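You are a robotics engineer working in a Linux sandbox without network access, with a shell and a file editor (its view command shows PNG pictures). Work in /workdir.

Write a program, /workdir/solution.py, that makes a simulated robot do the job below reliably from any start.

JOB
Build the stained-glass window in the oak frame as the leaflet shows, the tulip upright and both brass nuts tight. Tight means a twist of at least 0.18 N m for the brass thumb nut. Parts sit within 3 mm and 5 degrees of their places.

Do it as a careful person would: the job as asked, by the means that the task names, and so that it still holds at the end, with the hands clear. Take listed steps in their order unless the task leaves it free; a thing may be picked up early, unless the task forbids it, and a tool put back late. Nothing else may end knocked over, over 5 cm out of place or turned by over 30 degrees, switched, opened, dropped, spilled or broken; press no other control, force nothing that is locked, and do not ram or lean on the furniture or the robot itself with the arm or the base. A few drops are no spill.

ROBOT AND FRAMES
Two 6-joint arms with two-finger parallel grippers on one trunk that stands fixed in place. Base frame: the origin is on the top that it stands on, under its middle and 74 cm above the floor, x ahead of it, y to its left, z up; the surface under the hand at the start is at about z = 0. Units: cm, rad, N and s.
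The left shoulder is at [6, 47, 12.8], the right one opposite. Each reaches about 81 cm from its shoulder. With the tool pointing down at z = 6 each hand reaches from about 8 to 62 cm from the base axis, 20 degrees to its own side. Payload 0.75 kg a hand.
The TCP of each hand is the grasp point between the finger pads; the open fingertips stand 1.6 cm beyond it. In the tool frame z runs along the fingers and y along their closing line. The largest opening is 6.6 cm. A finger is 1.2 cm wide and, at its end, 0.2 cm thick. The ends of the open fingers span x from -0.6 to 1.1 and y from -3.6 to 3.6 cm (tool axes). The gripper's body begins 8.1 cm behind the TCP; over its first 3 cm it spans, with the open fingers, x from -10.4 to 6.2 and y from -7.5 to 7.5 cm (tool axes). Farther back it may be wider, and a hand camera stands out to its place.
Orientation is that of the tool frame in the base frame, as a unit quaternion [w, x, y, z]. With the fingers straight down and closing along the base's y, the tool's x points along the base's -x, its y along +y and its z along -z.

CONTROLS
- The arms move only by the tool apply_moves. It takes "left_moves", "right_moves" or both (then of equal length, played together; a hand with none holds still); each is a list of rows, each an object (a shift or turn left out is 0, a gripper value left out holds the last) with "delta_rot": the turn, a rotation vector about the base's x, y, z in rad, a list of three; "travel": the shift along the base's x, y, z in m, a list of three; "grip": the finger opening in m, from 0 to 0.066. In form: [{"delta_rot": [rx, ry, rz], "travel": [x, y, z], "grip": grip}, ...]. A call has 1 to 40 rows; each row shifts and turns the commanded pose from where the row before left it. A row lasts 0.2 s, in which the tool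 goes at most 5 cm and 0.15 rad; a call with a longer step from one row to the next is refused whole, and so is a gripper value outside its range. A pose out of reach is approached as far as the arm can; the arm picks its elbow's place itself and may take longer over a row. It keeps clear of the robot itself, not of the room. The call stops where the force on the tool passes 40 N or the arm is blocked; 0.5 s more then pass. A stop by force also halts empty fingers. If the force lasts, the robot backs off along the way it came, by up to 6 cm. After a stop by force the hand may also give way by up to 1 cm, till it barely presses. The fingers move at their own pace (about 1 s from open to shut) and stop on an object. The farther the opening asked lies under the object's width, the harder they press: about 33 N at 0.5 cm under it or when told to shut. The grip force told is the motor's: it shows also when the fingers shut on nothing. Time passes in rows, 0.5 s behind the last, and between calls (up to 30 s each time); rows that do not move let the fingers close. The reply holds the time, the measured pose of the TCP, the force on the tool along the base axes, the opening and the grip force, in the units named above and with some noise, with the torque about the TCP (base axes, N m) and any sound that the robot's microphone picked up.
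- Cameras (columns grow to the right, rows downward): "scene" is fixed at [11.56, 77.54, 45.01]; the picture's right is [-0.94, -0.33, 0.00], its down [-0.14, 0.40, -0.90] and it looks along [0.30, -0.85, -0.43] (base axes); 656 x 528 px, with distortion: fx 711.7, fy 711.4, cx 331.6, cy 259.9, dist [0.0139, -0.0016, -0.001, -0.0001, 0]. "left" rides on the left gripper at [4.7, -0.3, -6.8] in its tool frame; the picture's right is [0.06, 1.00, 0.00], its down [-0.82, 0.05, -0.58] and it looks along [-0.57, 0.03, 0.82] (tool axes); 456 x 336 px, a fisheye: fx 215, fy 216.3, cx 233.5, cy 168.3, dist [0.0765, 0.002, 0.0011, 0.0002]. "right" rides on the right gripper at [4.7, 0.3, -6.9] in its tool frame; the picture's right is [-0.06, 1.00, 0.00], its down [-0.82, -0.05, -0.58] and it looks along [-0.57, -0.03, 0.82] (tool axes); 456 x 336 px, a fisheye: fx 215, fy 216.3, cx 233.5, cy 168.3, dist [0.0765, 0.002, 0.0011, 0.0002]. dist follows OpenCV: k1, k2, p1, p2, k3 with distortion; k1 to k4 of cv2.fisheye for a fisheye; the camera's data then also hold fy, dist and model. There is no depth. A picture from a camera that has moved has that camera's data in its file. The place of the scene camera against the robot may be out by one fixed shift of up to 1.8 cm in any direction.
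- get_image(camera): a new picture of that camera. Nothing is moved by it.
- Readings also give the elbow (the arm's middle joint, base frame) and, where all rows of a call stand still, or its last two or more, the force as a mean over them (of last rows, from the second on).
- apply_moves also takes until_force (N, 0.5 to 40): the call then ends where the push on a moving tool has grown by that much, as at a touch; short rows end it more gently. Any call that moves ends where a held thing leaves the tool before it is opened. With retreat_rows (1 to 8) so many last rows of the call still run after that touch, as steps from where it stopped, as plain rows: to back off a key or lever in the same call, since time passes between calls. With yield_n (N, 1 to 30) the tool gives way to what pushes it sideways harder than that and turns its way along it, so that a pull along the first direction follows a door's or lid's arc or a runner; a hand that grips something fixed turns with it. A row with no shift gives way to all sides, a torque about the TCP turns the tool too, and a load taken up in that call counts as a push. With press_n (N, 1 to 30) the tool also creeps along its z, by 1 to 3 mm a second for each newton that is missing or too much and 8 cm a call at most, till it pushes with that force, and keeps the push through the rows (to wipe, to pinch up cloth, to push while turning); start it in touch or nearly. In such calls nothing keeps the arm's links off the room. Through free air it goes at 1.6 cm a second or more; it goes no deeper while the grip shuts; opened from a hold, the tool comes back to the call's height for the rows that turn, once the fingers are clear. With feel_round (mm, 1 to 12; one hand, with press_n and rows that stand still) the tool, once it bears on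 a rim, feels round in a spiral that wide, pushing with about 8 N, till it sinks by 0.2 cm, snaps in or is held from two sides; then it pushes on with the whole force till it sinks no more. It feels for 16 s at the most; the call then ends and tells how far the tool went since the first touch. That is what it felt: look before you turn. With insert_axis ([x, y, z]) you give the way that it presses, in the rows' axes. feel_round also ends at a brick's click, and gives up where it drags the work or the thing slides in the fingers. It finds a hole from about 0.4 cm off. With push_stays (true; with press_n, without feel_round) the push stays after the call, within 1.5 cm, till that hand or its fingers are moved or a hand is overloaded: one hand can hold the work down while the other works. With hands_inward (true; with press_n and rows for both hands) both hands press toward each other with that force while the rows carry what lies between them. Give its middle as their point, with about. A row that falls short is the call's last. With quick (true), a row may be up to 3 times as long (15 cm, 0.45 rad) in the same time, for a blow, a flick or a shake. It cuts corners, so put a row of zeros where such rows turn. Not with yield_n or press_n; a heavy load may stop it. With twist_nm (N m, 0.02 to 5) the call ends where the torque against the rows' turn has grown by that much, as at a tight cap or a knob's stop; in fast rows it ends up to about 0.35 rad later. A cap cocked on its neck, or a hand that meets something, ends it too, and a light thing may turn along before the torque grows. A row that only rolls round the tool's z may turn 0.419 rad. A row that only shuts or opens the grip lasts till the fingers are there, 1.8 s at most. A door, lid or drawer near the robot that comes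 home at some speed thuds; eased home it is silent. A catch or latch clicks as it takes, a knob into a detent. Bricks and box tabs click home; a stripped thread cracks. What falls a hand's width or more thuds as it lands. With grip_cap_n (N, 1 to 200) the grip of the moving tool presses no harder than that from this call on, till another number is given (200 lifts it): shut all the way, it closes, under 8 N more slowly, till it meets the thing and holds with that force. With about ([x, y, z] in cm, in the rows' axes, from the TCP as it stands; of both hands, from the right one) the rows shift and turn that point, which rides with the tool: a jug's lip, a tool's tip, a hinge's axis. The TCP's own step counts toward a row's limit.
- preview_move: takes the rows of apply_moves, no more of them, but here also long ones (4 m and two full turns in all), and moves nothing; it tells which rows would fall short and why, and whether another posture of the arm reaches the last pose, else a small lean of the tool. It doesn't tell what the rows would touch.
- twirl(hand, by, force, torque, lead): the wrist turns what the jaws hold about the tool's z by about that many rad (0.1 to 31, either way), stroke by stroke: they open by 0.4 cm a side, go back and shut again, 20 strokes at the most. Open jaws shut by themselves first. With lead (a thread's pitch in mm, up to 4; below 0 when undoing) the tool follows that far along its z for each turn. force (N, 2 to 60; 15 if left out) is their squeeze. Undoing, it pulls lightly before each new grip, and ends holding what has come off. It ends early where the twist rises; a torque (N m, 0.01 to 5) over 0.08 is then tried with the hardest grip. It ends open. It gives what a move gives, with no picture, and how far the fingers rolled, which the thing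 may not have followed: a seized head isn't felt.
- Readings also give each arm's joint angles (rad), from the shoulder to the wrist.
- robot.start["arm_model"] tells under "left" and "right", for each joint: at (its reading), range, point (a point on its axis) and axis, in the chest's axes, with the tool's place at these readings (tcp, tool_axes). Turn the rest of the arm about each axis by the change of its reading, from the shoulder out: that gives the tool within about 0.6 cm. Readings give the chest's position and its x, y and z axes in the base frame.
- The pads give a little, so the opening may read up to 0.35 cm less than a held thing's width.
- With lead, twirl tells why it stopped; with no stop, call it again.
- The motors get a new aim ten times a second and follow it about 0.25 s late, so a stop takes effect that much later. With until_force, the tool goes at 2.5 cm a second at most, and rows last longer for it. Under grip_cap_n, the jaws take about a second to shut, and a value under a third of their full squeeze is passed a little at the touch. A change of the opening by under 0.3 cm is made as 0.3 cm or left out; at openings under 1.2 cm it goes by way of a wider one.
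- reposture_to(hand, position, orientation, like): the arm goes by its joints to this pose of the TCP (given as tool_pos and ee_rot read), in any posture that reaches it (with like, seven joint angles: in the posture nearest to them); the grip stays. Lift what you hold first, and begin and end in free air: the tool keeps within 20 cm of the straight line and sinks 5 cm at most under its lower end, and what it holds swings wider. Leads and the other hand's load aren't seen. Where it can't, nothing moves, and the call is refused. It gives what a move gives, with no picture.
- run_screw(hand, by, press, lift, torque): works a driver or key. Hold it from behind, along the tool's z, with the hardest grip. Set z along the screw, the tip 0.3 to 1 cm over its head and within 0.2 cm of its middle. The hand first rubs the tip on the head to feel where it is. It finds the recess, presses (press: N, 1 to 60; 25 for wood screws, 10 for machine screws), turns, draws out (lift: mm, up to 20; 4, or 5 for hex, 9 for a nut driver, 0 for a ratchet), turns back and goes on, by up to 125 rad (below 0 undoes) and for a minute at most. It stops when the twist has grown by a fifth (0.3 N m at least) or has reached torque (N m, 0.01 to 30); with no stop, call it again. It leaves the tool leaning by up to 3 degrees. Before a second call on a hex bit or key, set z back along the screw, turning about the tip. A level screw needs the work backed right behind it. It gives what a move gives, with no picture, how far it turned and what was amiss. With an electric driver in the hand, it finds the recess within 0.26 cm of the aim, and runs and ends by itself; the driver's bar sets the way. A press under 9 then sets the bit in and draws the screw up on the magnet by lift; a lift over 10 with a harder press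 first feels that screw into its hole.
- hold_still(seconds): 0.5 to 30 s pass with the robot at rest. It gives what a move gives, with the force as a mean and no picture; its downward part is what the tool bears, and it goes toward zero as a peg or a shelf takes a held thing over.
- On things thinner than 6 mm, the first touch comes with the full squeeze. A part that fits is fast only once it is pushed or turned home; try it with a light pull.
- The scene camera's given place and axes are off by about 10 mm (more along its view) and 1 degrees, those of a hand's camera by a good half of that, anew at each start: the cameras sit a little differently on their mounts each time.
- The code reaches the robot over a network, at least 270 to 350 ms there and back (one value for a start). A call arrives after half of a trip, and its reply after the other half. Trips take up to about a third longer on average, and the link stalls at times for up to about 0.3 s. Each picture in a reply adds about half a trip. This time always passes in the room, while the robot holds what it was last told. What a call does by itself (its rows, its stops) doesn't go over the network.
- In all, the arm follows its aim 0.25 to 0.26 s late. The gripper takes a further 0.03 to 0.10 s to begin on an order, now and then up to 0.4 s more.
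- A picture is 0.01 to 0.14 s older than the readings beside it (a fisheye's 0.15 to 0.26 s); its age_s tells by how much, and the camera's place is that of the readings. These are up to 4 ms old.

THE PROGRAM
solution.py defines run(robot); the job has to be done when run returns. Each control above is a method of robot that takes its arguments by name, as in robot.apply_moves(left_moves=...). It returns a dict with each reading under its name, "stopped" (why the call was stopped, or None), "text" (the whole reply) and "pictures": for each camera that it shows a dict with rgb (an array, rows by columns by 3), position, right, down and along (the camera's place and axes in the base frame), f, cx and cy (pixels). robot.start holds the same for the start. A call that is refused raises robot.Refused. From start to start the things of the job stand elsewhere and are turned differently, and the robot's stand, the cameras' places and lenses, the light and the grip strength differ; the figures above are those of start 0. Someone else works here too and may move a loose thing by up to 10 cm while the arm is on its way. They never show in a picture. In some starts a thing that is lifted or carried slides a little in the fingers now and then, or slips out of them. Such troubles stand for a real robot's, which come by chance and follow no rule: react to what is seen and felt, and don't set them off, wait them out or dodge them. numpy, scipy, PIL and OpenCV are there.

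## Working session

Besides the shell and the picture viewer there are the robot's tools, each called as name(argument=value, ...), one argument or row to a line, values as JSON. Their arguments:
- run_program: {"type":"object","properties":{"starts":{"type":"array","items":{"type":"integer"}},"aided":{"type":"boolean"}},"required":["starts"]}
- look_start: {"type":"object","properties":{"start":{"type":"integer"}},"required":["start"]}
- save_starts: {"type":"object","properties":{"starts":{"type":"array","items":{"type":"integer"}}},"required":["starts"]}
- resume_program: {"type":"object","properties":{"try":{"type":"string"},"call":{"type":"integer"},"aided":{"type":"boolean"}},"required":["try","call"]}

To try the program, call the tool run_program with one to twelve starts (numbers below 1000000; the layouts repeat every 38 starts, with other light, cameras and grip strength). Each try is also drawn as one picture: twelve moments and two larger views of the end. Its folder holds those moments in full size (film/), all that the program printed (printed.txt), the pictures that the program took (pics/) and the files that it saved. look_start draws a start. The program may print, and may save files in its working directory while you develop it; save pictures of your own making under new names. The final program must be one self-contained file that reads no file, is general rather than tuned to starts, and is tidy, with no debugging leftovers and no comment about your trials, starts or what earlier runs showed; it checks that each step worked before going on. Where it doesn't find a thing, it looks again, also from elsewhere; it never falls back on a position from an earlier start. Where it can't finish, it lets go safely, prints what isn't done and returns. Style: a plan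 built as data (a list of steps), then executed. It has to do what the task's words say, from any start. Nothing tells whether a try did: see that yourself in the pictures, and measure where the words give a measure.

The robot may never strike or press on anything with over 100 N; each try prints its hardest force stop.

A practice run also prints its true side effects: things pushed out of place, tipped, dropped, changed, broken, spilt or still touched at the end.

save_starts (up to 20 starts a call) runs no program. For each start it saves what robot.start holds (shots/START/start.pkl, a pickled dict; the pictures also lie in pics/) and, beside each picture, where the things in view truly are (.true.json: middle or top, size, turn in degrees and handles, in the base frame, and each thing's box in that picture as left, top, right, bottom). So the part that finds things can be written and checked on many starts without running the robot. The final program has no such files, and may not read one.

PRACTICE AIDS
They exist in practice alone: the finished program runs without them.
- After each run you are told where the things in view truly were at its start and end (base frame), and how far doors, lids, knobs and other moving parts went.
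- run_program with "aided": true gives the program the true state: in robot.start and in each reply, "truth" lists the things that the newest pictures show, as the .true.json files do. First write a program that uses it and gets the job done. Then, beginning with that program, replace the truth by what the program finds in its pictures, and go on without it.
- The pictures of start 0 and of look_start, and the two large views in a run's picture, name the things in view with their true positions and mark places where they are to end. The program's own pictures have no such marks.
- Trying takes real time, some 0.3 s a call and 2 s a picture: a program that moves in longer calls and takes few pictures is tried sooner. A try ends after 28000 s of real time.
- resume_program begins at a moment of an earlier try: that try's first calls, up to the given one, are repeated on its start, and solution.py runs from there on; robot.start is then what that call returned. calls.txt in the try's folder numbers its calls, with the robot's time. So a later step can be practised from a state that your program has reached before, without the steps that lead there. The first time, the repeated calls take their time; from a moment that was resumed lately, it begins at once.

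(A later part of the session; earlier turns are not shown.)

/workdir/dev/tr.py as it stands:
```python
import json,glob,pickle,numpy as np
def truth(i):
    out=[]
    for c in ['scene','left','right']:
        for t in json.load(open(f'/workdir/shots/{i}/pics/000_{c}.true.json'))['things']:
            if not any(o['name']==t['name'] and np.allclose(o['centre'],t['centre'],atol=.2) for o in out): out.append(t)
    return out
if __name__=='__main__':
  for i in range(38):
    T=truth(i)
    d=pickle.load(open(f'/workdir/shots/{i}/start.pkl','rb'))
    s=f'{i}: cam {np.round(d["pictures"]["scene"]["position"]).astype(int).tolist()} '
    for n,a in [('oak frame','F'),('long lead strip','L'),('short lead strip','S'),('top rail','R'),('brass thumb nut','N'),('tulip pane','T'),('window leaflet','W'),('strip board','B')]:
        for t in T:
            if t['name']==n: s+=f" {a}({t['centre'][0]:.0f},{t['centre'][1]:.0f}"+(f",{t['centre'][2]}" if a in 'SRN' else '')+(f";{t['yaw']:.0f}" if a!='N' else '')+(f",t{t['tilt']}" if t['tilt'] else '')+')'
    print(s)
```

```bash
cd /workdir; cat > dev/crop.py <<'E'
import sys,cv2
f,o=sys.argv[1:3]; x0,y0,x1,y1,s=[int(a) for a in sys.argv[3:8]]
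im=cv2.imread(f)[y0:y1,x0:x1]
cv2.imwrite(o,cv2.resize(im,None,fx=s,fy=s,interpolation=cv2.INTER_CUBIC))
E
python3 - <<'E'
import pickle,cv2
for i in range(38):
    d=pickle.load(open(f'/workdir/shots/{i}/start.pkl','rb'))
    for c,p in d['pictures'].items():
        cv2.imwrite(f'/workdir/shots/{i}/{c}.png',p['rgb'][:,:,::-1])
    print(i,[ (c,p['rgb'].shape,p['f'],p['cx'],p['cy']) for c,p in d['pictures'].items()], d['left_tool_pos'],d['right_tool_pos'], d['arm_model']['left']['point'][0], d['arm_model']['right']['point'][0])
E
python3 dev/crop.py shots/5/scene.png tmp/a.png 0 140 330 400 4;python3 dev/crop.py shots/0/scene.png tmp/b.png 0 100 530 528 3
```

```text
0 [('scene', (528, 656, 3), 711.7, 331.6, 259.9), ('right', (336, 456, 3), 215.0, 233.5, 168.3), ('left', (336, 456, 3), 215.0, 233.5, 168.3)] [40.24, 28.7, 24.03] [34.29, -8.22, 25.98] [6.0, 47.0, -4.8] [6.0, -47.0, -4.8]
1 [('scene', (528, 656, 3), 711.7, 331.6, 259.9), ('right', (336, 456, 3), 215.0, 233.5, 168.3), ('left', (336, 456, 3), 215.0, 233.5, 168.3)] [32.39, 13.93, 23.87] [31.66, -15.38, 23.92] [6.0, 47.0, -4.8] [6.0, -47.0, -4.8]
2 [('scene', (528, 656, 3), 587.5, 331.6, 259.9), ('right', (336, 456, 3), 215.0, 233.5, 168.3), ('left', (336, 456, 3), 215.0, 233.5, 168.3)] [33.14, 11.96, 23.97] [33.83, -10.07, 23.93] [6.0, 47.0, -4.8] [6.0, -47.0, -4.8]
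3 [('scene', (528, 656, 3), 534.3, 331.6, 259.9), ('right', (336, 456, 3), 215.0, 233.5, 168.3), ('left', (336, 456, 3), 215.0, 233.5, 168.3)] [34.56, 6.89, 23.86] [29.55, -19.35, 26.86] [6.0, 47.0, -4.8] [6.0, -47.0, -4.8]
4 [('scene', (528, 656, 3), 711.7, 331.6, 259.9), ('right', (336, 456, 3), 215.0, 233.5, 168.3), ('left', (336, 456, 3), 215.0, 233.5, 168.3)] [33.79, 10.02, 23.93] [31.97, -14.85, 28.09] [6.0, 47.0, -4.8] [6.0, -47.0, -4.8]
5 [('scene', (528, 656, 3), 658.4, 331.6, 259.9), ('right', (336, 456, 3), 215.0, 233.5, 168.3), ('left', (336, 456, 3), 215.0, 233.5, 168.3)] [31.45, 16.16, 29.18] [33.46, -11.22, 23.83] [6.0, 47.0, -4.8] [6.0, -47.0, -4.8]
6 [('scene', (528, 656, 3), 607.5, 331.6, 259.9), ('right', (336, 456, 3), 215.0, 233.5, 168.3), ('left', (336, 456, 3), 215.0, 233.5, 168.3)] [33.77, 10.2, 26.93] [35.33, -22.19, 24.06] [6.0, 47.0, -4.8] [6.0, -47.0, -4.8]
7 [('scene', (528, 656, 3), 711.7, 331.6, 259.9), ('right', (336, 456, 3), 215.0, 233.5, 168.3), ('left', (336, 456, 3), 215.0, 233.5, 168.3)] [33.18, 11.96, 23.96] [31.13, -16.61, 27.24] [6.0, 47.0, -4.8] [6.0, -47.0, -4.8]
8 [('scene', (528, 656, 3), 711.7, 331.6, 259.9), ('right', (336, 456, 3), 215.0, 233.5, 168.3), ('left', (336, 456, 3), 215.0, 233.5, 168.3)] [31.35, 16.29, 29.37] [34.02, -9.42, 23.92] [6.0, 47.0, -4.8] [6.0, -47.0, -4.8]
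9 [('scene', (528, 656, 3), 585.5, 331.6, 259.9), ('right', (336, 456, 3), 215.0, 233.5, 168.3), ('left', (336, 456, 3), 215.0, 233.5, 168.3)] [28.81, 0.64, 23.74] [31.6, -27.45, 28.48] [6.0, 47.0, -4.8] [6.0, -47.0, -4.8]
10 [('scene', (528, 656, 3), 711.7, 331.6, 259.9), ('right', (336, 456, 3), 215.0, 233.5, 168.3), ('left', (336, 456, 3), 215.0, 233.5, 168.3)] [33.5, 10.87, 23.83] [35.4, -22.14, 23.92] [6.0, 47.0, -4.8] [6.0, -47.0, -4.8]
11 [('scene', (528, 656, 3), 711.7, 331.6, 259.9), ('right', (336, 456, 3), 215.0, 233.5, 168.3), ('left', (336, 456, 3), 215.0, 233.5, 168.3)] [34.47, 7.31, 23.9] [35.45, -21.99, 24.05] [6.0, 47.0, -4.8] [6.0, -47.0, -4.8]
12 [('scene', (528, 656, 3), 711.7, 331.6, 259.9), ('right', (336, 456, 3), 215.0, 233.5, 168.3), ('left', (336, 456, 3), 215.0, 233.5, 168.3)] [39.61, 47.02, 23.52] [38.17, -44.75, 24.12] [6.0, 47.0, -4.8] [6.0, -47.0, -4.8]
13 [('scene', (528, 656, 3), 711.7, 331.6, 259.9), ('right', (336, 456, 3), 215.0, 233.5, 168.3), ('left', (336, 456, 3), 215.0, 233.5, 168.3)] [32.03, 14.84, 24.02] [26.93, -10.36, 27.97] [6.0, 47.0, -4.8] [6.0, -47.0, -4.8]
14 [('scene', (528, 656, 3), 711.7, 331.6, 259.9), ('right', (336, 456, 3), 215.0, 233.5, 168.3), ('left', (336, 456, 3), 215.0, 233.5, 168.3)] [39.66, 46.96, 26.76] [32.39, -33.0, 27.34] [6.0, 47.0, -4.8] [6.0, -47.0, -4.8]
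15 [('scene', (528, 656, 3), 582.4, 331.6, 259.9), ('right', (336, 456, 3), 215.0, 233.5, 168.3), ('left', (336, 456, 3), 215.0, 233.5, 168.3)] [30.99, 16.9, 24.05] [33.93, -9.55, 23.92] [6.0, 47.0, -4.8] [6.0, -47.0, -4.8]
16 [('scene', (528, 656, 3), 619.4, 331.6, 259.9), ('right', (336, 456, 3), 215.0, 233.5, 168.3), ('left', (336, 456, 3), 215.0, 233.5, 168.3)] [35.0, 4.27, 23.96] [33.7, -24.69, 27.63] [6.0, 47.0, -4.8] [6.0, -47.0, -4.8]
17 [('scene', (528, 656, 3), 711.7, 331.6, 259.9), ('right', (336, 456, 3), 215.0, 233.5, 168.3), ('left', (336, 456, 3), 215.0, 233.5, 168.3)] [34.15, 8.63, 23.77] [30.94, -17.0, 28.11] [6.0, 47.0, -4.8] [6.0, -47.0, -4.8]
18 [('scene', (528, 656, 3), 564.3, 331.6, 259.9), ('right', (336, 456, 3), 215.0, 233.5, 168.3), ('left', (336, 456, 3), 215.0, 233.5, 168.3)] [33.58, 10.81, 23.93] [31.94, -14.95, 24.01] [6.0, 47.0, -4.8] [6.0, -47.0, -4.8]
19 [('scene', (528, 656, 3), 580.2, 331.6, 259.9), ('right', (336, 456, 3), 215.0, 233.5, 168.3), ('left', (336, 456, 3), 215.0, 233.5, 168.3)] [34.64, 6.53, 23.9] [27.65, -22.05, 30.48] [6.0, 47.0, -4.8] [6.0, -47.0, -4.8]
20 [('scene', (528, 656, 3), 622.4, 331.6, 259.9), ('right', (336, 456, 3), 215.0, 233.5, 168.3), ('left', (336, 456, 3), 215.0, 233.5, 168.3)] [33.89, 9.66, 23.84] [35.16, -22.47, 24.0] [6.0, 47.0, -4.8] [6.0, -47.0, -4.8]
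21 [('scene', (528, 656, 3), 619.6, 331.6, 259.9), ('right', (336, 456, 3), 215.0, 233.5, 168.3), ('left', (336, 456, 3), 215.0, 233.5, 168.3)] [35.0, 4.24, 23.8] [35.94, -29.66, 24.12] [6.0, 47.0, -4.8] [6.0, -47.0, -4.8]
22 [('scene', (528, 656, 3), 629.0, 331.6, 259.9), ('right', (336, 456, 3), 215.0, 233.5, 168.3), ('left', (336, 456, 3), 215.0, 233.5, 168.3)] [34.56, 6.68, 23.84] [31.33, -16.15, 23.99] [6.0, 47.0, -4.8] [6.0, -47.0, -4.8]
23 [('scene', (528, 656, 3), 711.7, 331.6, 259.9), ('right', (336, 456, 3), 215.0, 233.5, 168.3), ('left', (336, 456, 3), 215.0, 233.5, 168.3)] [31.79, 15.39, 28.21] [32.99, -12.48, 23.89] [6.0, 47.0, -4.8] [6.0, -47.0, -4.8]
24 [('scene', (528, 656, 3), 553.9, 331.6, 259.9), ('right', (336, 456, 3), 215.0, 233.5, 168.3), ('left', (336, 456, 3), 215.0, 233.5, 168.3)] [34.11, 8.97, 23.93] [30.43, -17.9, 24.04] [6.0, 47.0, -4.8] [6.0, -47.0, -4.8]
25 [('scene', (528, 656, 3), 644.1, 331.6, 259.9), ('right', (336, 456, 3), 215.0, 233.5, 168.3), ('left', (336, 456, 3), 215.0, 233.5, 168.3)] [33.05, 12.34, 26.34] [32.25, -14.41, 26.09] [6.0, 47.0, -4.8] [6.0, -47.0, -4.8]
26 [('scene', (528, 656, 3), 577.2, 331.6, 259.9), ('right', (336, 456, 3), 215.0, 233.5, 168.3), ('left', (336, 456, 3), 215.0, 233.5, 168.3)] [31.06, 16.77, 27.46] [33.43, -11.09, 23.86] [6.0, 47.0, -4.8] [6.0, -47.0, -4.8]
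27 [('scene', (528, 656, 3), 711.7, 331.6, 259.9), ('right', (336, 456, 3), 215.0, 233.5, 168.3), ('left', (336, 456, 3), 215.0, 233.5, 168.3)] [31.78, 15.38, 24.01] [27.45, -8.92, 27.87] [6.0, 47.0, -4.8] [6.0, -47.0, -4.8]
28 [('scene', (528, 656, 3), 711.7, 331.6, 259.9), ('right', (336, 456, 3), 215.0, 233.5, 168.3), ('left', (336, 456, 3), 215.0, 233.5, 168.3)] [34.87, 5.24, 23.75] [34.76, -23.07, 23.97] [6.0, 47.0, -4.8] [6.0, -47.0, -4.8]
29 [('scene', (528, 656, 3), 711.7, 331.6, 259.9), ('right', (336, 456, 3), 215.0, 233.5, 168.3), ('left', (336, 456, 3), 215.0, 233.5, 168.3)] [34.48, 7.34, 23.87] [28.1, -21.51, 31.24] [6.0, 47.0, -4.8] [6.0, -47.0, -4.8]
30 [('scene', (528, 656, 3), 624.8, 331.6, 259.9), ('right', (336, 456, 3), 215.0, 233.5, 168.3), ('left', (336, 456, 3), 215.0, 233.5, 168.3)] [33.13, 12.15, 27.72] [31.34, -16.07, 24.0] [6.0, 47.0, -4.8] [6.0, -47.0, -4.8]
31 [('scene', (528, 656, 3), 605.9, 331.6, 259.9), ('right', (336, 456, 3), 215.0, 233.5, 168.3), ('left', (336, 456, 3), 215.0, 233.5, 168.3)] [34.79, 5.64, 23.85] [29.57, -19.37, 28.86] [6.0, 47.0, -4.8] [6.0, -47.0, -4.8]
32 [('scene', (528, 656, 3), 575.3, 331.6, 259.9), ('right', (336, 456, 3), 215.0, 233.5, 168.3), ('left', (336, 456, 3), 215.0, 233.5, 168.3)] [34.63, 6.55, 23.85] [28.54, -20.86, 31.66] [6.0, 47.0, -4.8] [6.0, -47.0, -4.8]
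33 [('scene', (528, 656, 3), 638.2, 331.6, 259.9), ('right', (336, 456, 3), 215.0, 233.5, 168.3), ('left', (336, 456, 3), 215.0, 233.5, 168.3)] [33.53, 10.68, 23.95] [29.23, -19.79, 26.56] [6.0, 47.0, -4.8] [6.0, -47.0, -4.8]
34 [('scene', (528, 656, 3), 674.6, 331.6, 259.9), ('right', (336, 456, 3), 215.0, 233.5, 168.3), ('left', (336, 456, 3), 215.0, 233.5, 168.3)] [26.76, 10.85, 29.0] [33.83, -10.23, 26.06] [6.0, 47.0, -4.8] [6.0, -47.0, -4.8]
35 [('scene', (528, 656, 3), 711.7, 331.6, 259.9), ('right', (336, 456, 3), 215.0, 233.5, 168.3), ('left', (336, 456, 3), 215.0, 233.5, 168.3)] [31.86, 15.17, 24.02] [31.05, -16.73, 29.46] [6.0, 47.0, -4.8] [6.0, -47.0, -4.8]
36 [('scene', (528, 656, 3), 623.6, 331.6, 259.9), ('right', (336, 456, 3), 215.0, 233.5, 168.3), ('left', (336, 456, 3), 215.0, 233.5, 168.3)] [34.41, 7.75, 23.9] [29.41, -19.63, 28.2] [6.0, 47.0, -4.8] [6.0, -47.0, -4.8]
37 [('scene', (528, 656, 3), 548.9, 331.6, 259.9), ('right', (336, 456, 3), 215.0, 233.5, 168.3), ('left', (336, 456, 3), 215.0, 233.5, 168.3)] [33.5, 10.96, 23.94] [31.12, -16.7, 28.61] [6.0, 47.0, -4.8] [6.0, -47.0, -4.8]
```

View /workdir/tmp/b.png

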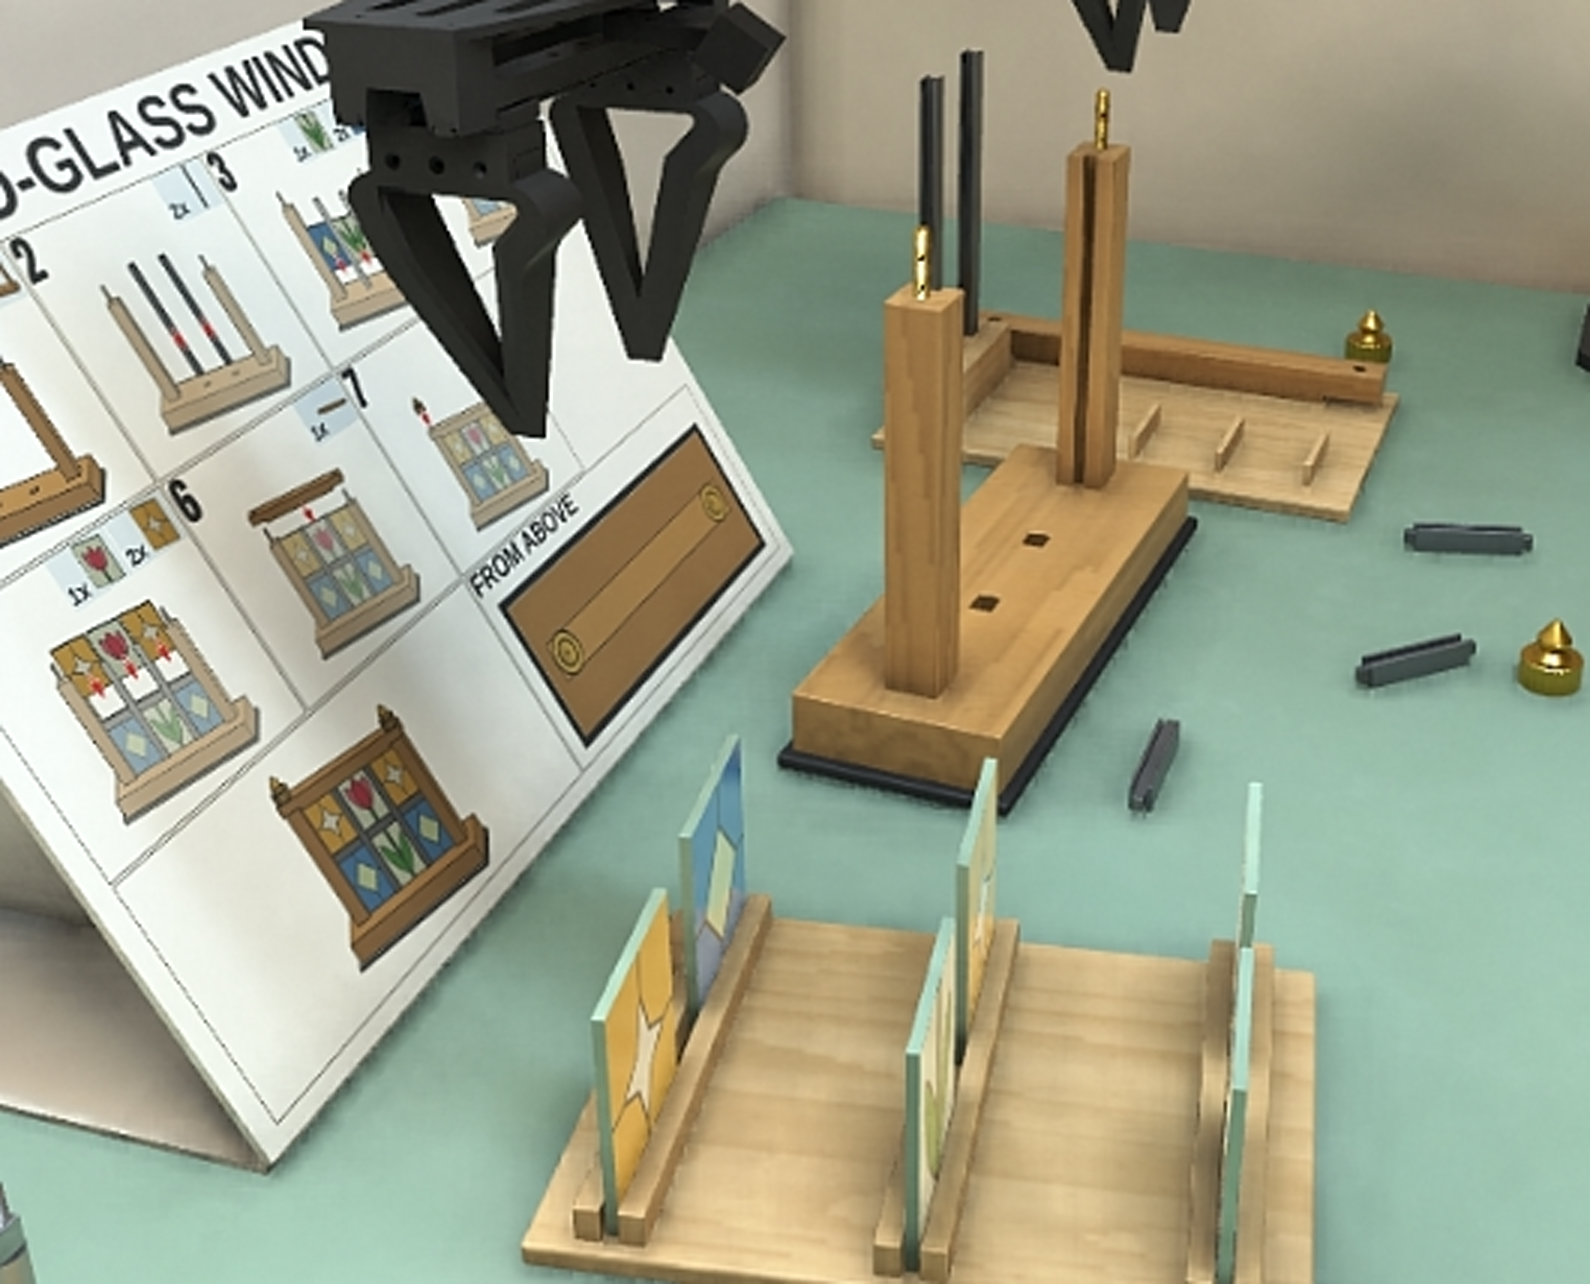

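```bash
cd /workdir; which gcc g++ cc; pip list 2>/dev/null | head -30; cat > solution.py <<'E'
import numpy as np, time, pickle, os
from scipy.spatial.transform import Rotation as Rot
def run(robot):
    print(os.getcwd(), [a for a in dir(robot) if not a.startswith('_')])
    print(robot.start.keys())
    print(robot.start.get('truth'))
    def mv(tag,**k):
        t=time.time()
        r=robot.apply_moves(**k)
        print(tag,'t',r['time'],'real %.2f'%(time.time()-t),r['left_tool_pos'],r['left_ee_rot'],r['left_ft_force'],r['left_joint angles'],r['stopped'],list(r['pictures']))
        return r
    r=mv('still',left_moves=[{}])
    print(r['text']); print(r.keys())
    r=mv('still',left_moves=[{}])
    r=mv('up5',left_moves=[{'travel':[0,0,.025]}]*2)
    r=mv('still',left_moves=[{}]*3)
    for ax in range(3):
        for s in (1,-1):
            for i in range(6):
                v=[0,0,0]; v[ax]=s*.001
                r=mv(f'ax{ax} {s}',left_moves=[{'travel':v},{}])
    t=time.time()
    r=robot.get_image(camera='left'); print(r['text'],r.keys(),time.time()-t)
    r=robot.preview_move(left_moves=[{'travel':[0,-.3,0]}]); print(r['text'],r.keys())
E
```

```text
which: no gcc in (/usr/local/sbin:/usr/local/bin:/usr/sbin:/usr/bin:/sbin:/bin)
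which: no g++ in (/usr/local/sbin:/usr/local/bin:/usr/sbin:/usr/bin:/sbin:/bin)
which: no cc in (/usr/local/sbin:/usr/local/bin:/usr/sbin:/usr/bin:/sbin:/bin)
```

run_program(
  starts=[0],
  aided=true,
)

```text
start 0: the program ran to its end; ended at 50 s after 42 calls; force stops 0; side effects: none; picture: runs/004_start0/film.png
truly, at the start (base frame, cm): oak frame middle [36.8, -0.4, 11.0], turned -92.0 degrees; long lead strip middle [47.7, -19.9, 10.0], turned -90.0 degrees; long lead strip middle [47.7, -25.8, 10.0], turned -90.0 degrees; short lead strip middle [28.1, 8.2, 0.6], turned 92.0 degrees; short lead strip middle [19.1, -16.3, 0.6], turned -165.0 degrees; short lead strip middle [19.7, -3.6, 0.6], turned 44.0 degrees; blue pane middle [38.2, 26.2, 4.6], turned -79.0 degrees; leaf pane middle [28.3, 33.1, 4.6], turned -79.0 degrees; blue pane middle [20.0, 31.6, 4.6], turned -79.0 degrees; amber pane middle [29.9, 24.7, 4.6], turned -79.0 degrees; tulip pane middle [21.5, 23.1, 4.6], turned -79.0 degrees; amber pane middle [36.7, 34.7, 4.6], turned -79.0 degrees; top rail middle [37.4, -31.0, 1.8], turned 0.0 degrees; brass thumb nut middle [27.7, -39.6, 1.5], turned 78.0 degrees; brass thumb nut middle [14.2, -4.8, 1.5], turned 6.0 degrees; window leaflet middle [57.4, 17.5, 13.3], turned -88.0 degrees
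truly, at the end (base frame, cm): oak frame middle [36.8, -0.4, 11.0], turned -92.0 degrees; long lead strip middle [47.7, -19.9, 10.0], turned -90.0 degrees; long lead strip middle [47.7, -25.8, 10.0], turned -90.0 degrees; short lead strip middle [28.1, 8.2, 0.6], turned 92.0 degrees; short lead strip middle [19.1, -16.3, 0.6], turned -165.0 degrees; short lead strip middle [19.7, -3.6, 0.6], turned 44.0 degrees; blue pane middle [38.2, 26.2, 4.6], turned -79.0 degrees; leaf pane middle [28.3, 33.1, 4.6], turned -79.0 degrees; blue pane middle [20.0, 31.6, 4.6], turned -79.0 degrees; amber pane middle [29.9, 24.7, 4.6], turned -79.0 degrees; tulip pane middle [21.5, 23.1, 4.6], turned -79.0 degrees; amber pane middle [36.7, 34.7, 4.6], turned -79.0 degrees; top rail middle [37.4, -31.0, 1.8], turned 0.0 degrees; brass thumb nut middle [27.7, -39.6, 1.5], turned 78.0 degrees; brass thumb nut middle [14.2, -4.8, 1.5], turned 6.0 degrees; window leaflet middle [57.4, 17.5, 13.3], turned -88.0 degrees
43, 28.93, 28.61] [-0.012, 0.002, 1.0, 0.006] [0.9, 0.9, -1.0] [0.482, 0.147, 0.0, 1.19, 0.002, 1.833, 0.478] None []
ax1 -1 t 33.0 real 1.12 [40.44, 28.92, 28.63] [-0.011, 0.002, 1.0, 0.006] [-2.2, 1.4, -3.4] [0.483, 0.147, 0.0, 1.19, 0.002, 1.833, 0.478] None []
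ax1 -1 t 34.3 real 1.11 [40.39, 28.79, 28.72] [-0.01, 0.003, 1.0, 0.005] [-3.4, 1.2, -4.9] [0.487, 0.145, 0.0, 1.189, 0.002, 1.833, 0.482] None []
ax2 1 t 35.5 real 1.26 [40.39, 28.79, 28.82] [-0.01, 0.003, 1.0, 0.005] [-3.0, 1.5, -4.2] [0.487, 0.145, 0.0, 1.183, 0.002, 1.834, 0.482] None []
ax2 1 t 36.7 real 1.18 [40.39, 28.77, 28.99] [-0.009, 0.003, 1.0, 0.004] [-3.9, 1.8, -3.9] [0.487, 0.145, 0.0, 1.178, 0.002, 1.84, 0.482] None []
ax2 1 t 38.0 real 2.19 [40.4, 28.78, 29.23] [-0.007, 0.002, 1.0, 0.004] [-5.5, 2.6, -5.2] [0.487, 0.145, 0.0, 1.169, 0.002, 1.843, 0.482] None []
ax2 1 t 39.2 real 1.28 [40.41, 28.77, 29.25] [-0.007, 0.002, 1.0, 0.004] [-5.0, 3.3, -4.1] [0.487, 0.145, 0.0, 1.169, 0.002, 1.843, 0.482] None []
ax2 1 t 40.5 real 1.09 [40.35, 28.69, 29.27] [-0.007, 0.002, 1.0, 0.004] [-4.3, 2.2, -5.1] [0.489, 0.145, 0.0, 1.168, 0.002, 1.845, 0.485] None []
ax2 1 t 41.7 real 1.03 [40.34, 28.72, 29.39] [-0.007, 0.002, 1.0, 0.004] [-4.3, 2.1, -5.0] [0.489, 0.145, 0.0, 1.164, 0.002, 1.85, 0.485] None []
ax2 -1 t 42.9 real 1.05 [40.36, 28.71, 29.43] [-0.007, 0.002, 1.0, 0.004] [-5.8, 3.5, -5.4] [0.489, 0.147, 0.0, 1.162, 0.002, 1.85, 0.485] None []
ax2 -1 t 44.1 real 1.98 [40.34, 28.7, 29.45] [-0.007, 0.002, 1.0, 0.004] [-1.8, 1.0, -0.6] [0.489, 0.147, 0.0, 1.161, 0.002, 1.85, 0.483] None []
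ax2 -1 t 45.4 real 1.07 [40.39, 28.68, 29.33] [-0.006, 0.002, 1.0, 0.003] [3.6, -2.5, 4.6] [0.489, 0.147, 0.0, 1.166, 0.002, 1.845, 0.485] None []
ax2 -1 t 46.6 real 1.10 [40.35, 28.7, 29.18] [-0.008, 0.002, 1.0, 0.004] [4.7, -2.6, 3.6] [0.489, 0.147, 0.0, 1.171, 0.002, 1.843, 0.485] None []
ax2 -1 t 47.9 real 1.35 [40.35, 28.7, 29.16] [-0.008, 0.003, 1.0, 0.004] [2.4, -1.2, 2.5] [0.489, 0.147, 0.0, 1.171, 0.002, 1.841, 0.485] None []
ax2 -1 t 49.1 real 1.16 [40.41, 28.66, 29.0] [-0.008, 0.003, 1.0, 0.004] [4.4, -2.1, 4.6] [0.489, 0.147, 0.0, 1.176, 0.002, 1.836, 0.485] None []
taken dict_keys(['stopped', 'text', 'taken', 'truth', 'pictures']) 2.511439323425293
left hand would fall short: row 1 (row 1: joint 5 at its end (1 is at the shoulder); short by 14.0 cm and 0.0 rad; no clear posture reaches the last pose from here) dict_keys(['stopped', 'text', 'left hand would fall short', 'truth', 'pictures'])
```

```bash
cd /workdir; ls runs/004_start0; cut -c1-260 runs/004_start0/printed.txt | head -70; cat runs/004_start0/calls.txt | head -3; python3 -m pip list 2>/dev/null; ls $(python3 -c "import numpy,os;print(os.path.dirname(os.path.dirname(numpy.__file__)))")
```

```text
calls.txt
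film
film.png
pics
printed.txt
solution.py
/workdir/runs/004_start0 ['Refused', 'start']
dict_keys(['stopped', 'text', 'time', 'left_tool_pos', 'left_ee_rot', 'left_ft_force', 'left_wrist_torque', 'left_grip_width', 'left_grip_force', 'left_joint angles', 'left_elbow', 'right_tool_pos', 'right_ee_rot', 'right_ft_force', 'right_wrist_torque', 'righ
[{'name': 'oak frame', 'centre': [36.8, -0.4, 11.0], 'size': [27.0, 9.6, 21.9], 'yaw': -92.0, 'tilt': 0, 'foot_top_z': [0.0, 21.9]}, {'name': 'long lead strip', 'centre': [47.7, -19.9, 10.0], 'size': [1.2, 0.9, 18.4], 'yaw': -90.0, 'tilt': 0, 'foot_top_z': [0.
still t 0.9 real 1.26 [40.2, 28.68, 24.03] [-0.006, 0.002, 1.0, 0.003] [0.8, -0.6, -0.1] [0.49, 0.108, 0.0, 1.395, 0.002, 1.653, 0.487] None []
time: 0.9
left_tool_pos: [40.2, 28.68, 24.03]
left_ee_rot: [-0.006, 0.002, 1.0, 0.003]
left_ft_force: [0.8, -0.6, -0.1]
left_mean force: [-0.28, -0.08, 0.02]
left_wrist_torque: [0.03, -0.08, 0.01]
left_grip_width: 6.6
left_grip_force: 0.1
left_joint angles: [0.49, 0.108, 0.0, 1.395, 0.002, 1.653, 0.487]
left_elbow: [14.1, 42.68, 42.01]
right_tool_pos: [34.29, -8.21, 25.98]
right_ee_rot: [-0.004, -0.002, 1.0, -0.006]
right_ft_force: [-0.2, -2.7, -2.3]
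right_mean force: [-1.44, -1.8, -1.15]
right_wrist_torque: [0.07, -0.03, 0.03]
right_grip_width: 6.6
right_grip_force: 0.0
right_joint angles: [0.941, 0.52, 0.0, 0.709, 0.0, 1.929, 0.937]
right_elbow: [17.79, -30.79, 35.89]
left joints allow a turn about the tool's z of: [3.491, -2.443]
chest position: [-0.0, 0.0, 12.79]
chest axes: [[1.0, 0.0, 0.0], [0.0, 1.0, 0.0], [0.0, 0.0, 1.0]]
dict_keys(['stopped', 'text', 'time', 'left_tool_pos', 'left_ee_rot', 'left_ft_force', 'left_mean force', 'left_wrist_torque', 'left_grip_width', 'left_grip_force', 'left_joint angles', 'left_elbow', 'right_tool_pos', 'right_ee_rot', 'right_ft_force', 'right_m
still t 2.0 real 1.00 [40.2, 28.68, 24.04] [-0.006, 0.002, 1.0, 0.003] [0.0, -0.5, 0.2] [0.49, 0.108, 0.0, 1.395, 0.002, 1.653, 0.487] None []
up5 t 3.2 real 1.32 [40.42, 28.75, 29.02] [-0.005, 0.002, 1.0, 0.002] [-5.7, 2.3, -4.9] [0.487, 0.141, 0.0, 1.185, 0.002, 1.829, 0.482] None []
still t 4.6 real 1.39 [40.43, 28.75, 29.07] [-0.006, 0.002, 1.0, 0.003] [-5.4, 2.1, -4.6] [0.487, 0.141, 0.0, 1.18, 0.002, 1.833, 0.482] None []
ax0 1 t 5.9 real 1.20 [40.44, 28.75, 29.06] [-0.005, 0.002, 1.0, 0.003] [-4.2, 2.5, -3.9] [0.487, 0.143, 0.0, 1.18, 0.002, 1.833, 0.482] None []
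ax0 1 t 7.1 real 2.05 [40.44, 28.75, 29.07] [-0.005, 0.002, 1.0, 0.003] [-4.7, 2.6, -2.9] [0.487, 0.143, 0.0, 1.18, 0.002, 1.833, 0.482] None []
ax0 1 t 8.3 real 1.39 [40.45, 28.75, 29.08] [-0.005, 0.002, 1.0, 0.003] [-6.9, 2.8, -4.3] [0.487, 0.143, 0.0, 1.178, 0.002, 1.833, 0.482] None []
ax0 1 t 9.6 real 1.09 [40.52, 28.73, 29.09] [-0.005, 0.003, 1.0, 0.003] [-6.5, 2.7, -5.2] [0.487, 0.145, 0.0, 1.175, 0.002, 1.834, 0.48] None []
ax0 1 t 10.8 real 1.23 [40.63, 28.68, 29.12] [-0.005, 0.003, 1.0, 0.003] [-6.7, 2.9, -5.5] [0.485, 0.15, 0.0, 1.166, 0.002, 1.836, 0.48] None []
ax0 1 t 12.0 real 1.36 [40.64, 28.68, 29.14] [-0.005, 0.003, 1.0, 0.002] [-6.2, 2.3, -4.3] [0.485, 0.15, 0.0, 1.166, 0.002, 1.838, 0.48] None []
ax0 -1 t 13.3 real 2.17 [40.65, 28.68, 29.15] [-0.005, 0.003, 1.0, 0.002] [-5.8, 3.1, -3.8] [0.485, 0.152, 0.0, 1.164, 0.002, 1.838, 0.48] None []
ax0 -1 t 14.5 real 1.33 [40.65, 28.68, 29.15] [-0.005, 0.003, 1.0, 0.002] [1.0, 0.1, 1.1] [0.485, 0.152, 0.0, 1.164, 0.002, 1.838, 0.48] None []
ax0 -1 t 15.7 real 1.32 [40.65, 28.68, 29.14] [-0.005, 0.003, 1.0, 0.003] [2.9, -1.5, 3.1] [0.485, 0.152, 0.0, 1.164, 0.002, 1.838, 0.48] None []
ax0 -1 t 17.0 real 1.09 [40.64, 28.68, 29.13] [-0.005, 0.003, 1.0, 0.003] [2.6, 0.1, 1.8] [0.485, 0.152, 0.0, 1.166, 0.002, 1.838, 0.48] None []
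ax0 -1 t 18.2 real 1.35 [40.57, 28.69, 28.97] [-0.008, 0.003, 1.0, 0.004] [5.8, -2.2, 3.9] [0.485, 0.152, 0.0, 1.171, 0.002, 1.838, 0.48] None []
ax0 -1 t 19.5 real 2.00 [40.55, 28.73, 28.83] [-0.01, 0.002, 1.0, 0.004] [6.0, -4.0, 4.6] [0.487, 0.15, 0.0, 1.176, 0.002, 1.838, 0.482] None []
ax1 1 t 20.7 real 1.51 [40.54, 28.73, 28.82] [-0.01, 0.002, 1.0, 0.004] [6.7, -2.5, 4.3] [0.487, 0.15, 0.0, 1.176, 0.002, 1.836, 0.482] None []
ax1 1 t 21.9 real 1.13 [40.49, 28.72, 28.71] [-0.011, 0.002, 1.0, 0.005] [6.8, -4.2, 4.3] [0.487, 0.15, 0.0, 1.182, 0.002, 1.836, 0.482] None []
ax1 1 t 23.2 real 1.17 [40.47, 28.74, 28.63] [-0.012, 0.003, 1.0, 0.006] [6.7, -3.4, 4.7] [0.487, 0.15, 0.0, 1.185, 0.002, 1.834, 0.48] None []
ax1 1 t 24.4 real 1.12 [40.45, 28.85, 28.57] [-0.013, 0.003, 1.0, 0.006] [9.1, -4.1, 4.6] [0.483, 0.148, 0.0, 1.189, 0.002, 1.834, 0.478] None []
ax1 1 t 25.6 real 2.21 [40.44, 28.86, 28.57] [-0.013, 0.003, 1.0, 0.006] [8.5, -4.0, 3.7] [0.483, 0.148, 0.0, 1.189, 0.002, 1.834, 0.478] None []
ax1 1 t 26.9 real 1.43 [40.51, 29.01, 28.57] [-0.013, 0.003, 1.0, 0.006] [7.1, -3.3, 3.1] [0.48, 0.148, 0.0, 1.19, 0.002, 1.834, 0.475] None []
ax1 -1 t 28.1 real 1.73 [40.5, 29.02, 28.58] [-0.013, 0.003, 1.0, 0.006] [5.4, -2.8, 3.1] [0.48, 0.147, 0.0, 1.19, 0.002, 1.833, 0.475] None []
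ax1 -1 t 29.3 real 1.16 [40.49, 29.02, 28.59] [-0.012, 0.003, 1.0, 0.006] [3.6, -1.7, 0.0] [0.48, 0.147, 0.0, 1.19, 0.002, 1.833, 0.475] None []
ax1 -1 t 30.6 real 1.06 [40.49, 29.02, 28.61] [-0.012, 0.003, 1.0, 0.006] [3.4, -1.3, 0.9] [0.48, 0.147, 0.0, 1.19, 0.002, 1.833, 0.475] None []
ax1 -1 t 31.8 real 1.98 [40.43, 28.93, 28.61] [-0.012, 0.002, 1.0, 0.006] [0.9, 0.9, -1.0] [0.482, 0.147, 0.0, 1.19, 0.002, 1.833, 0.478] None []
ax1 -1 t 33.0 real 1.12 [40.44, 28.92, 28.63] [-0.011, 0.002, 1.0, 0.006] [-2.2, 1.4, -3.4] [0.483, 0.147, 0.0, 1.19, 0.002, 1.833, 0.478] None []
ax1 -1 t 34.3 real 1.11 [40.39, 28.79, 28.72] [-0.01, 0.003, 1.0, 0.005] [-3.4, 1.2, -4.9] [0.487, 0.145, 0.0, 1.189, 0.002, 1.833, 0.482] None []
ax2 1 t 35.5 real 1.26 [40.39, 28.79, 28.82] [-0.01, 0.003, 1.0, 0.005] [-3.0, 1.5, -4.2] [0.487, 0.145, 0.0, 1.183, 0.002, 1.834, 0.482] None []
ax2 1 t 36.7 real 1.18 [40.39, 28.77, 28.99] [-0.009, 0.003, 1.0, 0.004] [-3.9, 1.8, -3.9] [0.487, 0.145, 0.0, 1.178, 0.002, 1.84, 0.482] None []
ax2 1 t 38.0 real 2.19 [40.4, 28.78, 29.23] [-0.007, 0.002, 1.0, 0.004] [-5.5, 2.6, -5.2] [0.487, 0.145, 0.0, 1.169, 0.002, 1.843, 0.482] None []
ax2 1 t 39.2 real 1.28 [40.41, 28.77, 29.25] [-0.007, 0.002, 1.0, 0.004] [-5.0, 3.3, -4.1] [0.487, 0.145, 0.0, 1.169, 0.002, 1.843, 0.482] None []
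ax2 1 t 40.5 real 1.09 [40.35, 28.69, 29.27] [-0.007, 0.002, 1.0, 0.004] [-4.3, 2.2, -5.1] [0.489, 0.145, 0.0, 1.168, 0.002, 1.845, 0.485] None []
ax2 1 t 41.7 real 1.03 [40.34, 28.72, 29.39] [-0.007, 0.002, 1.0, 0.004] [-4.3, 2.1, -5.0] [0.489, 0.145, 0.0, 1.164, 0.002, 1.85, 0.485] None []
ax2 -1 t 42.9 real 1.05 [40.36, 28.71, 29.43] [-0.007, 0.002, 1.0, 0.004] [-5.8, 3.5, -5.4] [0.489, 0.147, 0.0, 1.162, 0.002, 1.85, 0.485] None []
ax2 -1 t 44.1 real 1.98 [40.34, 28.7, 29.45] [-0.007, 0.002, 1.0, 0.004] [-1.8, 1.0, -0.6] [0.489, 0.147, 0.0, 1.161, 0.002, 1.85, 0.483] None []
ax2 -1 t 45.4 real 1.07 [40.39, 28.68, 29.33] [-0.006, 0.002, 1.0, 0.003] [3.6, -2.5, 4.6] [0.489, 0.147, 0.0, 1.166, 0.002, 1.845, 0.485] None []
ax2 -1 t 46.6 real 1.10 [40.35, 28.7, 29.18] [-0.008, 0.002, 1.0, 0.004] [4.7, -2.6, 3.6] [0.489, 0.147, 0.0, 1.171, 0.002, 1.843, 0.485] None []
ax2 -1 t 47.9 real 1.35 [40.35, 28.7, 29.16] [-0.008, 0.003, 1.0, 0.004] [2.4, -1.2, 2.5] [0.489, 0.147, 0.0, 1.171, 0.002, 1.841, 0.485] None []
ax2 -1 t 49.1 real 1.16 [40.41, 28.66, 29.0] [-0.008, 0.003, 1.0, 0.004] [4.4, -2.1, 4.6] [0.489, 0.147, 0.0, 1.176, 0.002, 1.836, 0.485] None []
taken dict_keys(['stopped', 'text', 'taken', 'truth', 'pictures']) 2.511439323425293
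left hand would fall short: row 1 (row 1: joint 5 at its end (1 is at the shoulder); short by 14.0 cm and 0.0 rad; no clear posture reaches the last pose from here) dict_keys(['stopped', 'text', 'left hand would fall short', 'truth', 'pictures'])
1 0.9 s apply_moves
2 2.0 s apply_moves
3 3.2 s apply_moves
OpenGL
PIL
__pycache__
absl
absl_py-2.2.2.dist-info
etils
etils-1.12.0.dist-info
fsspec
fsspec-2024.12.0.dist-info
glfw
glfw-2.10.0.dist-info
importlib_resources
importlib_resources-6.4.4.dist-info
mujoco
mujoco-3.10.0.dist-info
mujoco.libs
numpy
numpy-2.3.5.dist-info
numpy.libs
pillow-12.3.0.dist-info
pillow.libs
pyopengl-3.1.10.dist-info
scipy
scipy-1.16.1.dist-info
scipy.libs
typing_extensions-4.15.0.dist-info
typing_extensions.py
zipp
zipp-3.21.0.dist-info
```

```bash
cd /workdir
cat > dev/xl.py <<'E'
import numpy as np, time, pickle, os
from scipy.spatial.transform import Rotation as Rot
def Rz(a): c,s=np.cos(a),np.sin(a); return np.array([[c,-s,0],[s,c,0],[0,0,1.]])
def Ry(a): c,s=np.cos(a),np.sin(a); return np.array([[c,0,s],[0,1,0],[-s,0,c]])
def Rx(a): c,s=np.cos(a),np.sin(a); return np.array([[1,0,0],[0,c,-s],[0,s,c]])
def TT(R=np.eye(3),p=(0,0,0)):
    T=np.eye(4);T[:3,:3]=R;T[:3,3]=p;return T
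inv=np.linalg.inv
SH={'left':np.array([6,47,12.79]),'right':np.array([6,-47,12.79])}
L1,OFF,L2,L3=30.594,0.1974,30.0,19.98
LO=np.array([-3.05,-1.81,0.035,-3.05,-1.83,-3.05]);HI=np.array([3.05,1.22,3.1,3.05,2.199,3.05])
def fk(h,q):
    A=Rz(q[0]); e=SH[h]+A@Ry(q[1]+OFF)@[0,0,L1]; F=A@Ry(q[1]+q[2]); w=e+F@[0,0,L2]
    R=F@Rz(q[3])@Ry(q[4])@Rz(q[5]); return TT(R,w+R@[0,0,L3])
def ik(h,T,flip=False):
    w=T[:3,3]-T[:3,2]*L3-SH[h]; a=np.arctan2(w[1],w[0]); r=np.hypot(w[0],w[1]); d=np.linalg.norm(w)
    c=(d*d-L1*L1-L2*L2)/(2*L1*L2)
    if abs(c)>1: return None
    b=np.arccos(c); u=np.arctan2(r,w[2])-np.arctan2(L2*np.sin(b),L1+L2*np.cos(b))
    q1=u-OFF;q2=b+OFF
    M=(Rz(a)@Ry(q1+q2)).T@T[:3,:3]
    p=np.arccos(np.clip(M[2,2],-1,1)); r_=np.arctan2(M[1,2],M[0,2]); s=np.arctan2(M[2,1],-M[2,0])
    if flip: p=-p; r_=r_-np.pi*np.sign(r_); s=s-np.pi*np.sign(s)
    q=np.array([a,q1,q2,r_,p,s])
    return q if (q>LO).all() and (q<HI).all() else None
def rpose(r,h):
    w,x,y,z=r[h+'_ee_rot']; return TT(Rot.from_quat([x,y,z,w]).as_matrix(),r[h+'_tool_pos'])
def rq(r,h):
    j=r[h+'_joint angles']; s=-1 if h=='left' else 1
    return np.array([s*j[0],j[1],j[3],s*j[4],j[5],s*j[6]])
def campose(p): return TT(np.array([p['right'],p['down'],p['along']]).T,p['position'])
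def ortho(T):
    u,_,v=np.linalg.svd(T[:3,:3]); return TT(u@v,T[:3,3])
def row(A,B):
    return {'travel':((B[:3,3]-A[:3,3])/100).tolist(),'delta_rot':Rot.from_matrix(B[:3,:3]@A[:3,:3].T).as_rotvec().tolist()}
def down(yaw): return Rz(yaw)@Ry(np.pi)
class X:
    def __init__(s,robot):
        s.r=robot; s.last=robot.start; s.cmd={h:rpose(robot.start,h) for h in SH}; s.log=[]
        s.mount={h:inv(s.cmd[h])@ortho(campose(robot.start['pictures'][h])) for h in SH}
    def send(s,h,poses,grip=None,still=0,**k):
        rows=[]
        for P in poses: rows.append(row(s.cmd[h],P)); s.cmd[h]=P
        rows+=[{} for _ in range(still)]
        if grip is not None: rows[0]['grip']=grip/100
        for i in range(0,len(rows),40):
            s.last=s.r.apply_moves(**{h+'_moves':rows[i:i+40]},**k)
            if s.last['stopped']:
                print('STOP',s.last['stopped']); s.cmd[h]=rpose(s.last,h); break
        return s.last
    def line(s,h,T,step=4.,rstep=.13,**k):
        A=s.cmd[h]; v=Rot.from_matrix(T[:3,:3]@A[:3,:3].T).as_rotvec(); d=T[:3,3]-A[:3,3]
        n=max(1,int(np.ceil(max(np.linalg.norm(d)/step,np.linalg.norm(v)/rstep))))
        return s.send(h,[TT(Rot.from_rotvec(v*i/n).as_matrix()@A[:3,:3],A[:3,3]+d*i/n) for i in range(1,n+1)],**k)
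    def joint(s,h,T,**k):
        a=ik(h,s.cmd[h]);b=ik(h,T)
        if b is None: print('no ik',h,T[:3,3]); return None
        n=1
        while True:
            P=[fk(h,a+(b-a)*i/n) for i in range(n+1)]
            if all(np.linalg.norm(r['travel'])<.045 and np.linalg.norm(r['delta_rot'])<.14 for r in map(row,P[:-1],P[1:])): break
            n+=1
        return s.send(h,P[1:],**k)
    def grip(s,h,w,**k):
        s.last=s.r.apply_moves(**{h+'_moves':[{'grip':w/100}]},**k); return s.last
    def pic(s,c,tag=''):
        r=s.r.get_image(camera=c); p=r['pictures'][c]
        s.log.append(dict(tag=tag,cam=c,pic=p,read={k:v for k,v in s.last.items() if k not in('pictures','truth')},truth=r.get('truth'),cmd=dict(s.cmd)))
        pickle.dump(s.log,open('log.pkl','wb')); return p
    def show(s,h,tag=''):
        r=s.last; print(tag,r['time'],h,np.round(s.cmd[h][:3,3],2),r[h+'_tool_pos'],r[h+'_ee_rot'],r[h+'_ft_force'],r[h+'_wrist_torque'],r[h+'_grip_width'],r[h+'_grip_force'],r['stopped'], [l for l in r['text'].split('\n') if 'sound' in l or 'heard' in l])
E
cat > solution.py <<'E'
import sys; sys.path.insert(0,'/workdir/dev')
from xl import *
def run(robot):
    x=X(robot); h='right'
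    D=np.radians
    def at(p,yaw,lean=0): return TT(Rz(D(yaw))@Ry(np.pi-D(lean)),p)
    def view(tag,p,yaw,lean=0,h='right'):
        if x.joint(h,at(p,yaw,lean),still=2) is None: return
        x.show(h,tag); x.pic(h,tag)
    view('post1',[36.6,-10.6,25],45,10)
    view('post2',[40.5,-10.6,24.5],0,0)
    view('post3',[36.6,-6.6,25],90,10)
    view('long1',[47,-20,25],20,15)
    view('long2',[47.7,-22.8,22],0,0)
    view('long3',[50,-23,22],0,-10)
    view('up',[37,-28,25],0,0)
    view('board',[36,-28,12],0,0)
    view('board2',[41,-23,7],0,10)
    view('rail',[30,-31,6],0,0)
    view('rail2',[28,-38,5.5],0,0)
    view('up',[22,-20,12],0,0)
    view('short',[19.1,-16.3,3.5],15,0)
    view('short2',[22,-15.5,3.5],15,0)
    view('short3',[19.1,-16.3,3.5],105,0)
    view('short4',[19.1,-16.3,3.5],60,15)
    view('up',[20,-10,12],0,0)
    view('frame',[27,-4,12],10,30)
    view('frame2',[33,-2,8],10,30)
    view('frame3',[25,-6,18],20,50)
E
python3 - <<'E'
import sys; sys.path.insert(0,'dev')
from xl import *
d=pickle.load(open('shots/0/start.pkl','rb'))
for h in SH:
    T=rpose(d,h); print(rq(d,h), ik(h,T), fk(h,rq(d,h))[:3,3],T[:3,3]); print(inv(T)@ortho(campose(d['pictures'][h])))
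E
```

```text
[-0.49   0.108  1.395  0.002  1.653 -0.487] [-4.90663417e-01  1.06672940e-01  1.39648169e+00 -3.36676872e-04
  1.65185000e+00 -4.86688431e-01] [40.29037843 28.75505467 24.02276189] [40.24 28.7  24.03]
[[ 5.71552098e-02 -8.17050272e-01 -5.73726534e-01  4.65176603e+00]
 [ 9.98362824e-01  4.54938709e-02  3.46695786e-02 -3.16903612e-01]
 [-2.22574773e-03 -5.74768789e-01  8.18312828e-01 -6.89664011e+00]
 [ 0.00000000e+00  0.00000000e+00  0.00000000e+00  1.00000000e+00]]
[0.941 0.52  0.709 0.    1.929 0.937] [ 9.40808934e-01  5.15816904e-01  7.14050845e-01 -6.76372213e-04
  1.92613281e+00  9.36578194e-01] [34.30059346 -8.16838138 25.92120775] [34.29 -8.22 25.98]
[[-6.34416975e-02 -8.17351549e-01 -5.72635658e-01  4.79374907e+00]
 [ 9.97985438e-01 -5.22263021e-02 -3.60205326e-02  2.76594111e-01]
 [-4.65204695e-04 -5.73767252e-01  8.19018269e-01 -6.85556457e+00]
 [ 0.00000000e+00  0.00000000e+00  0.00000000e+00  1.00000000e+00]]
```

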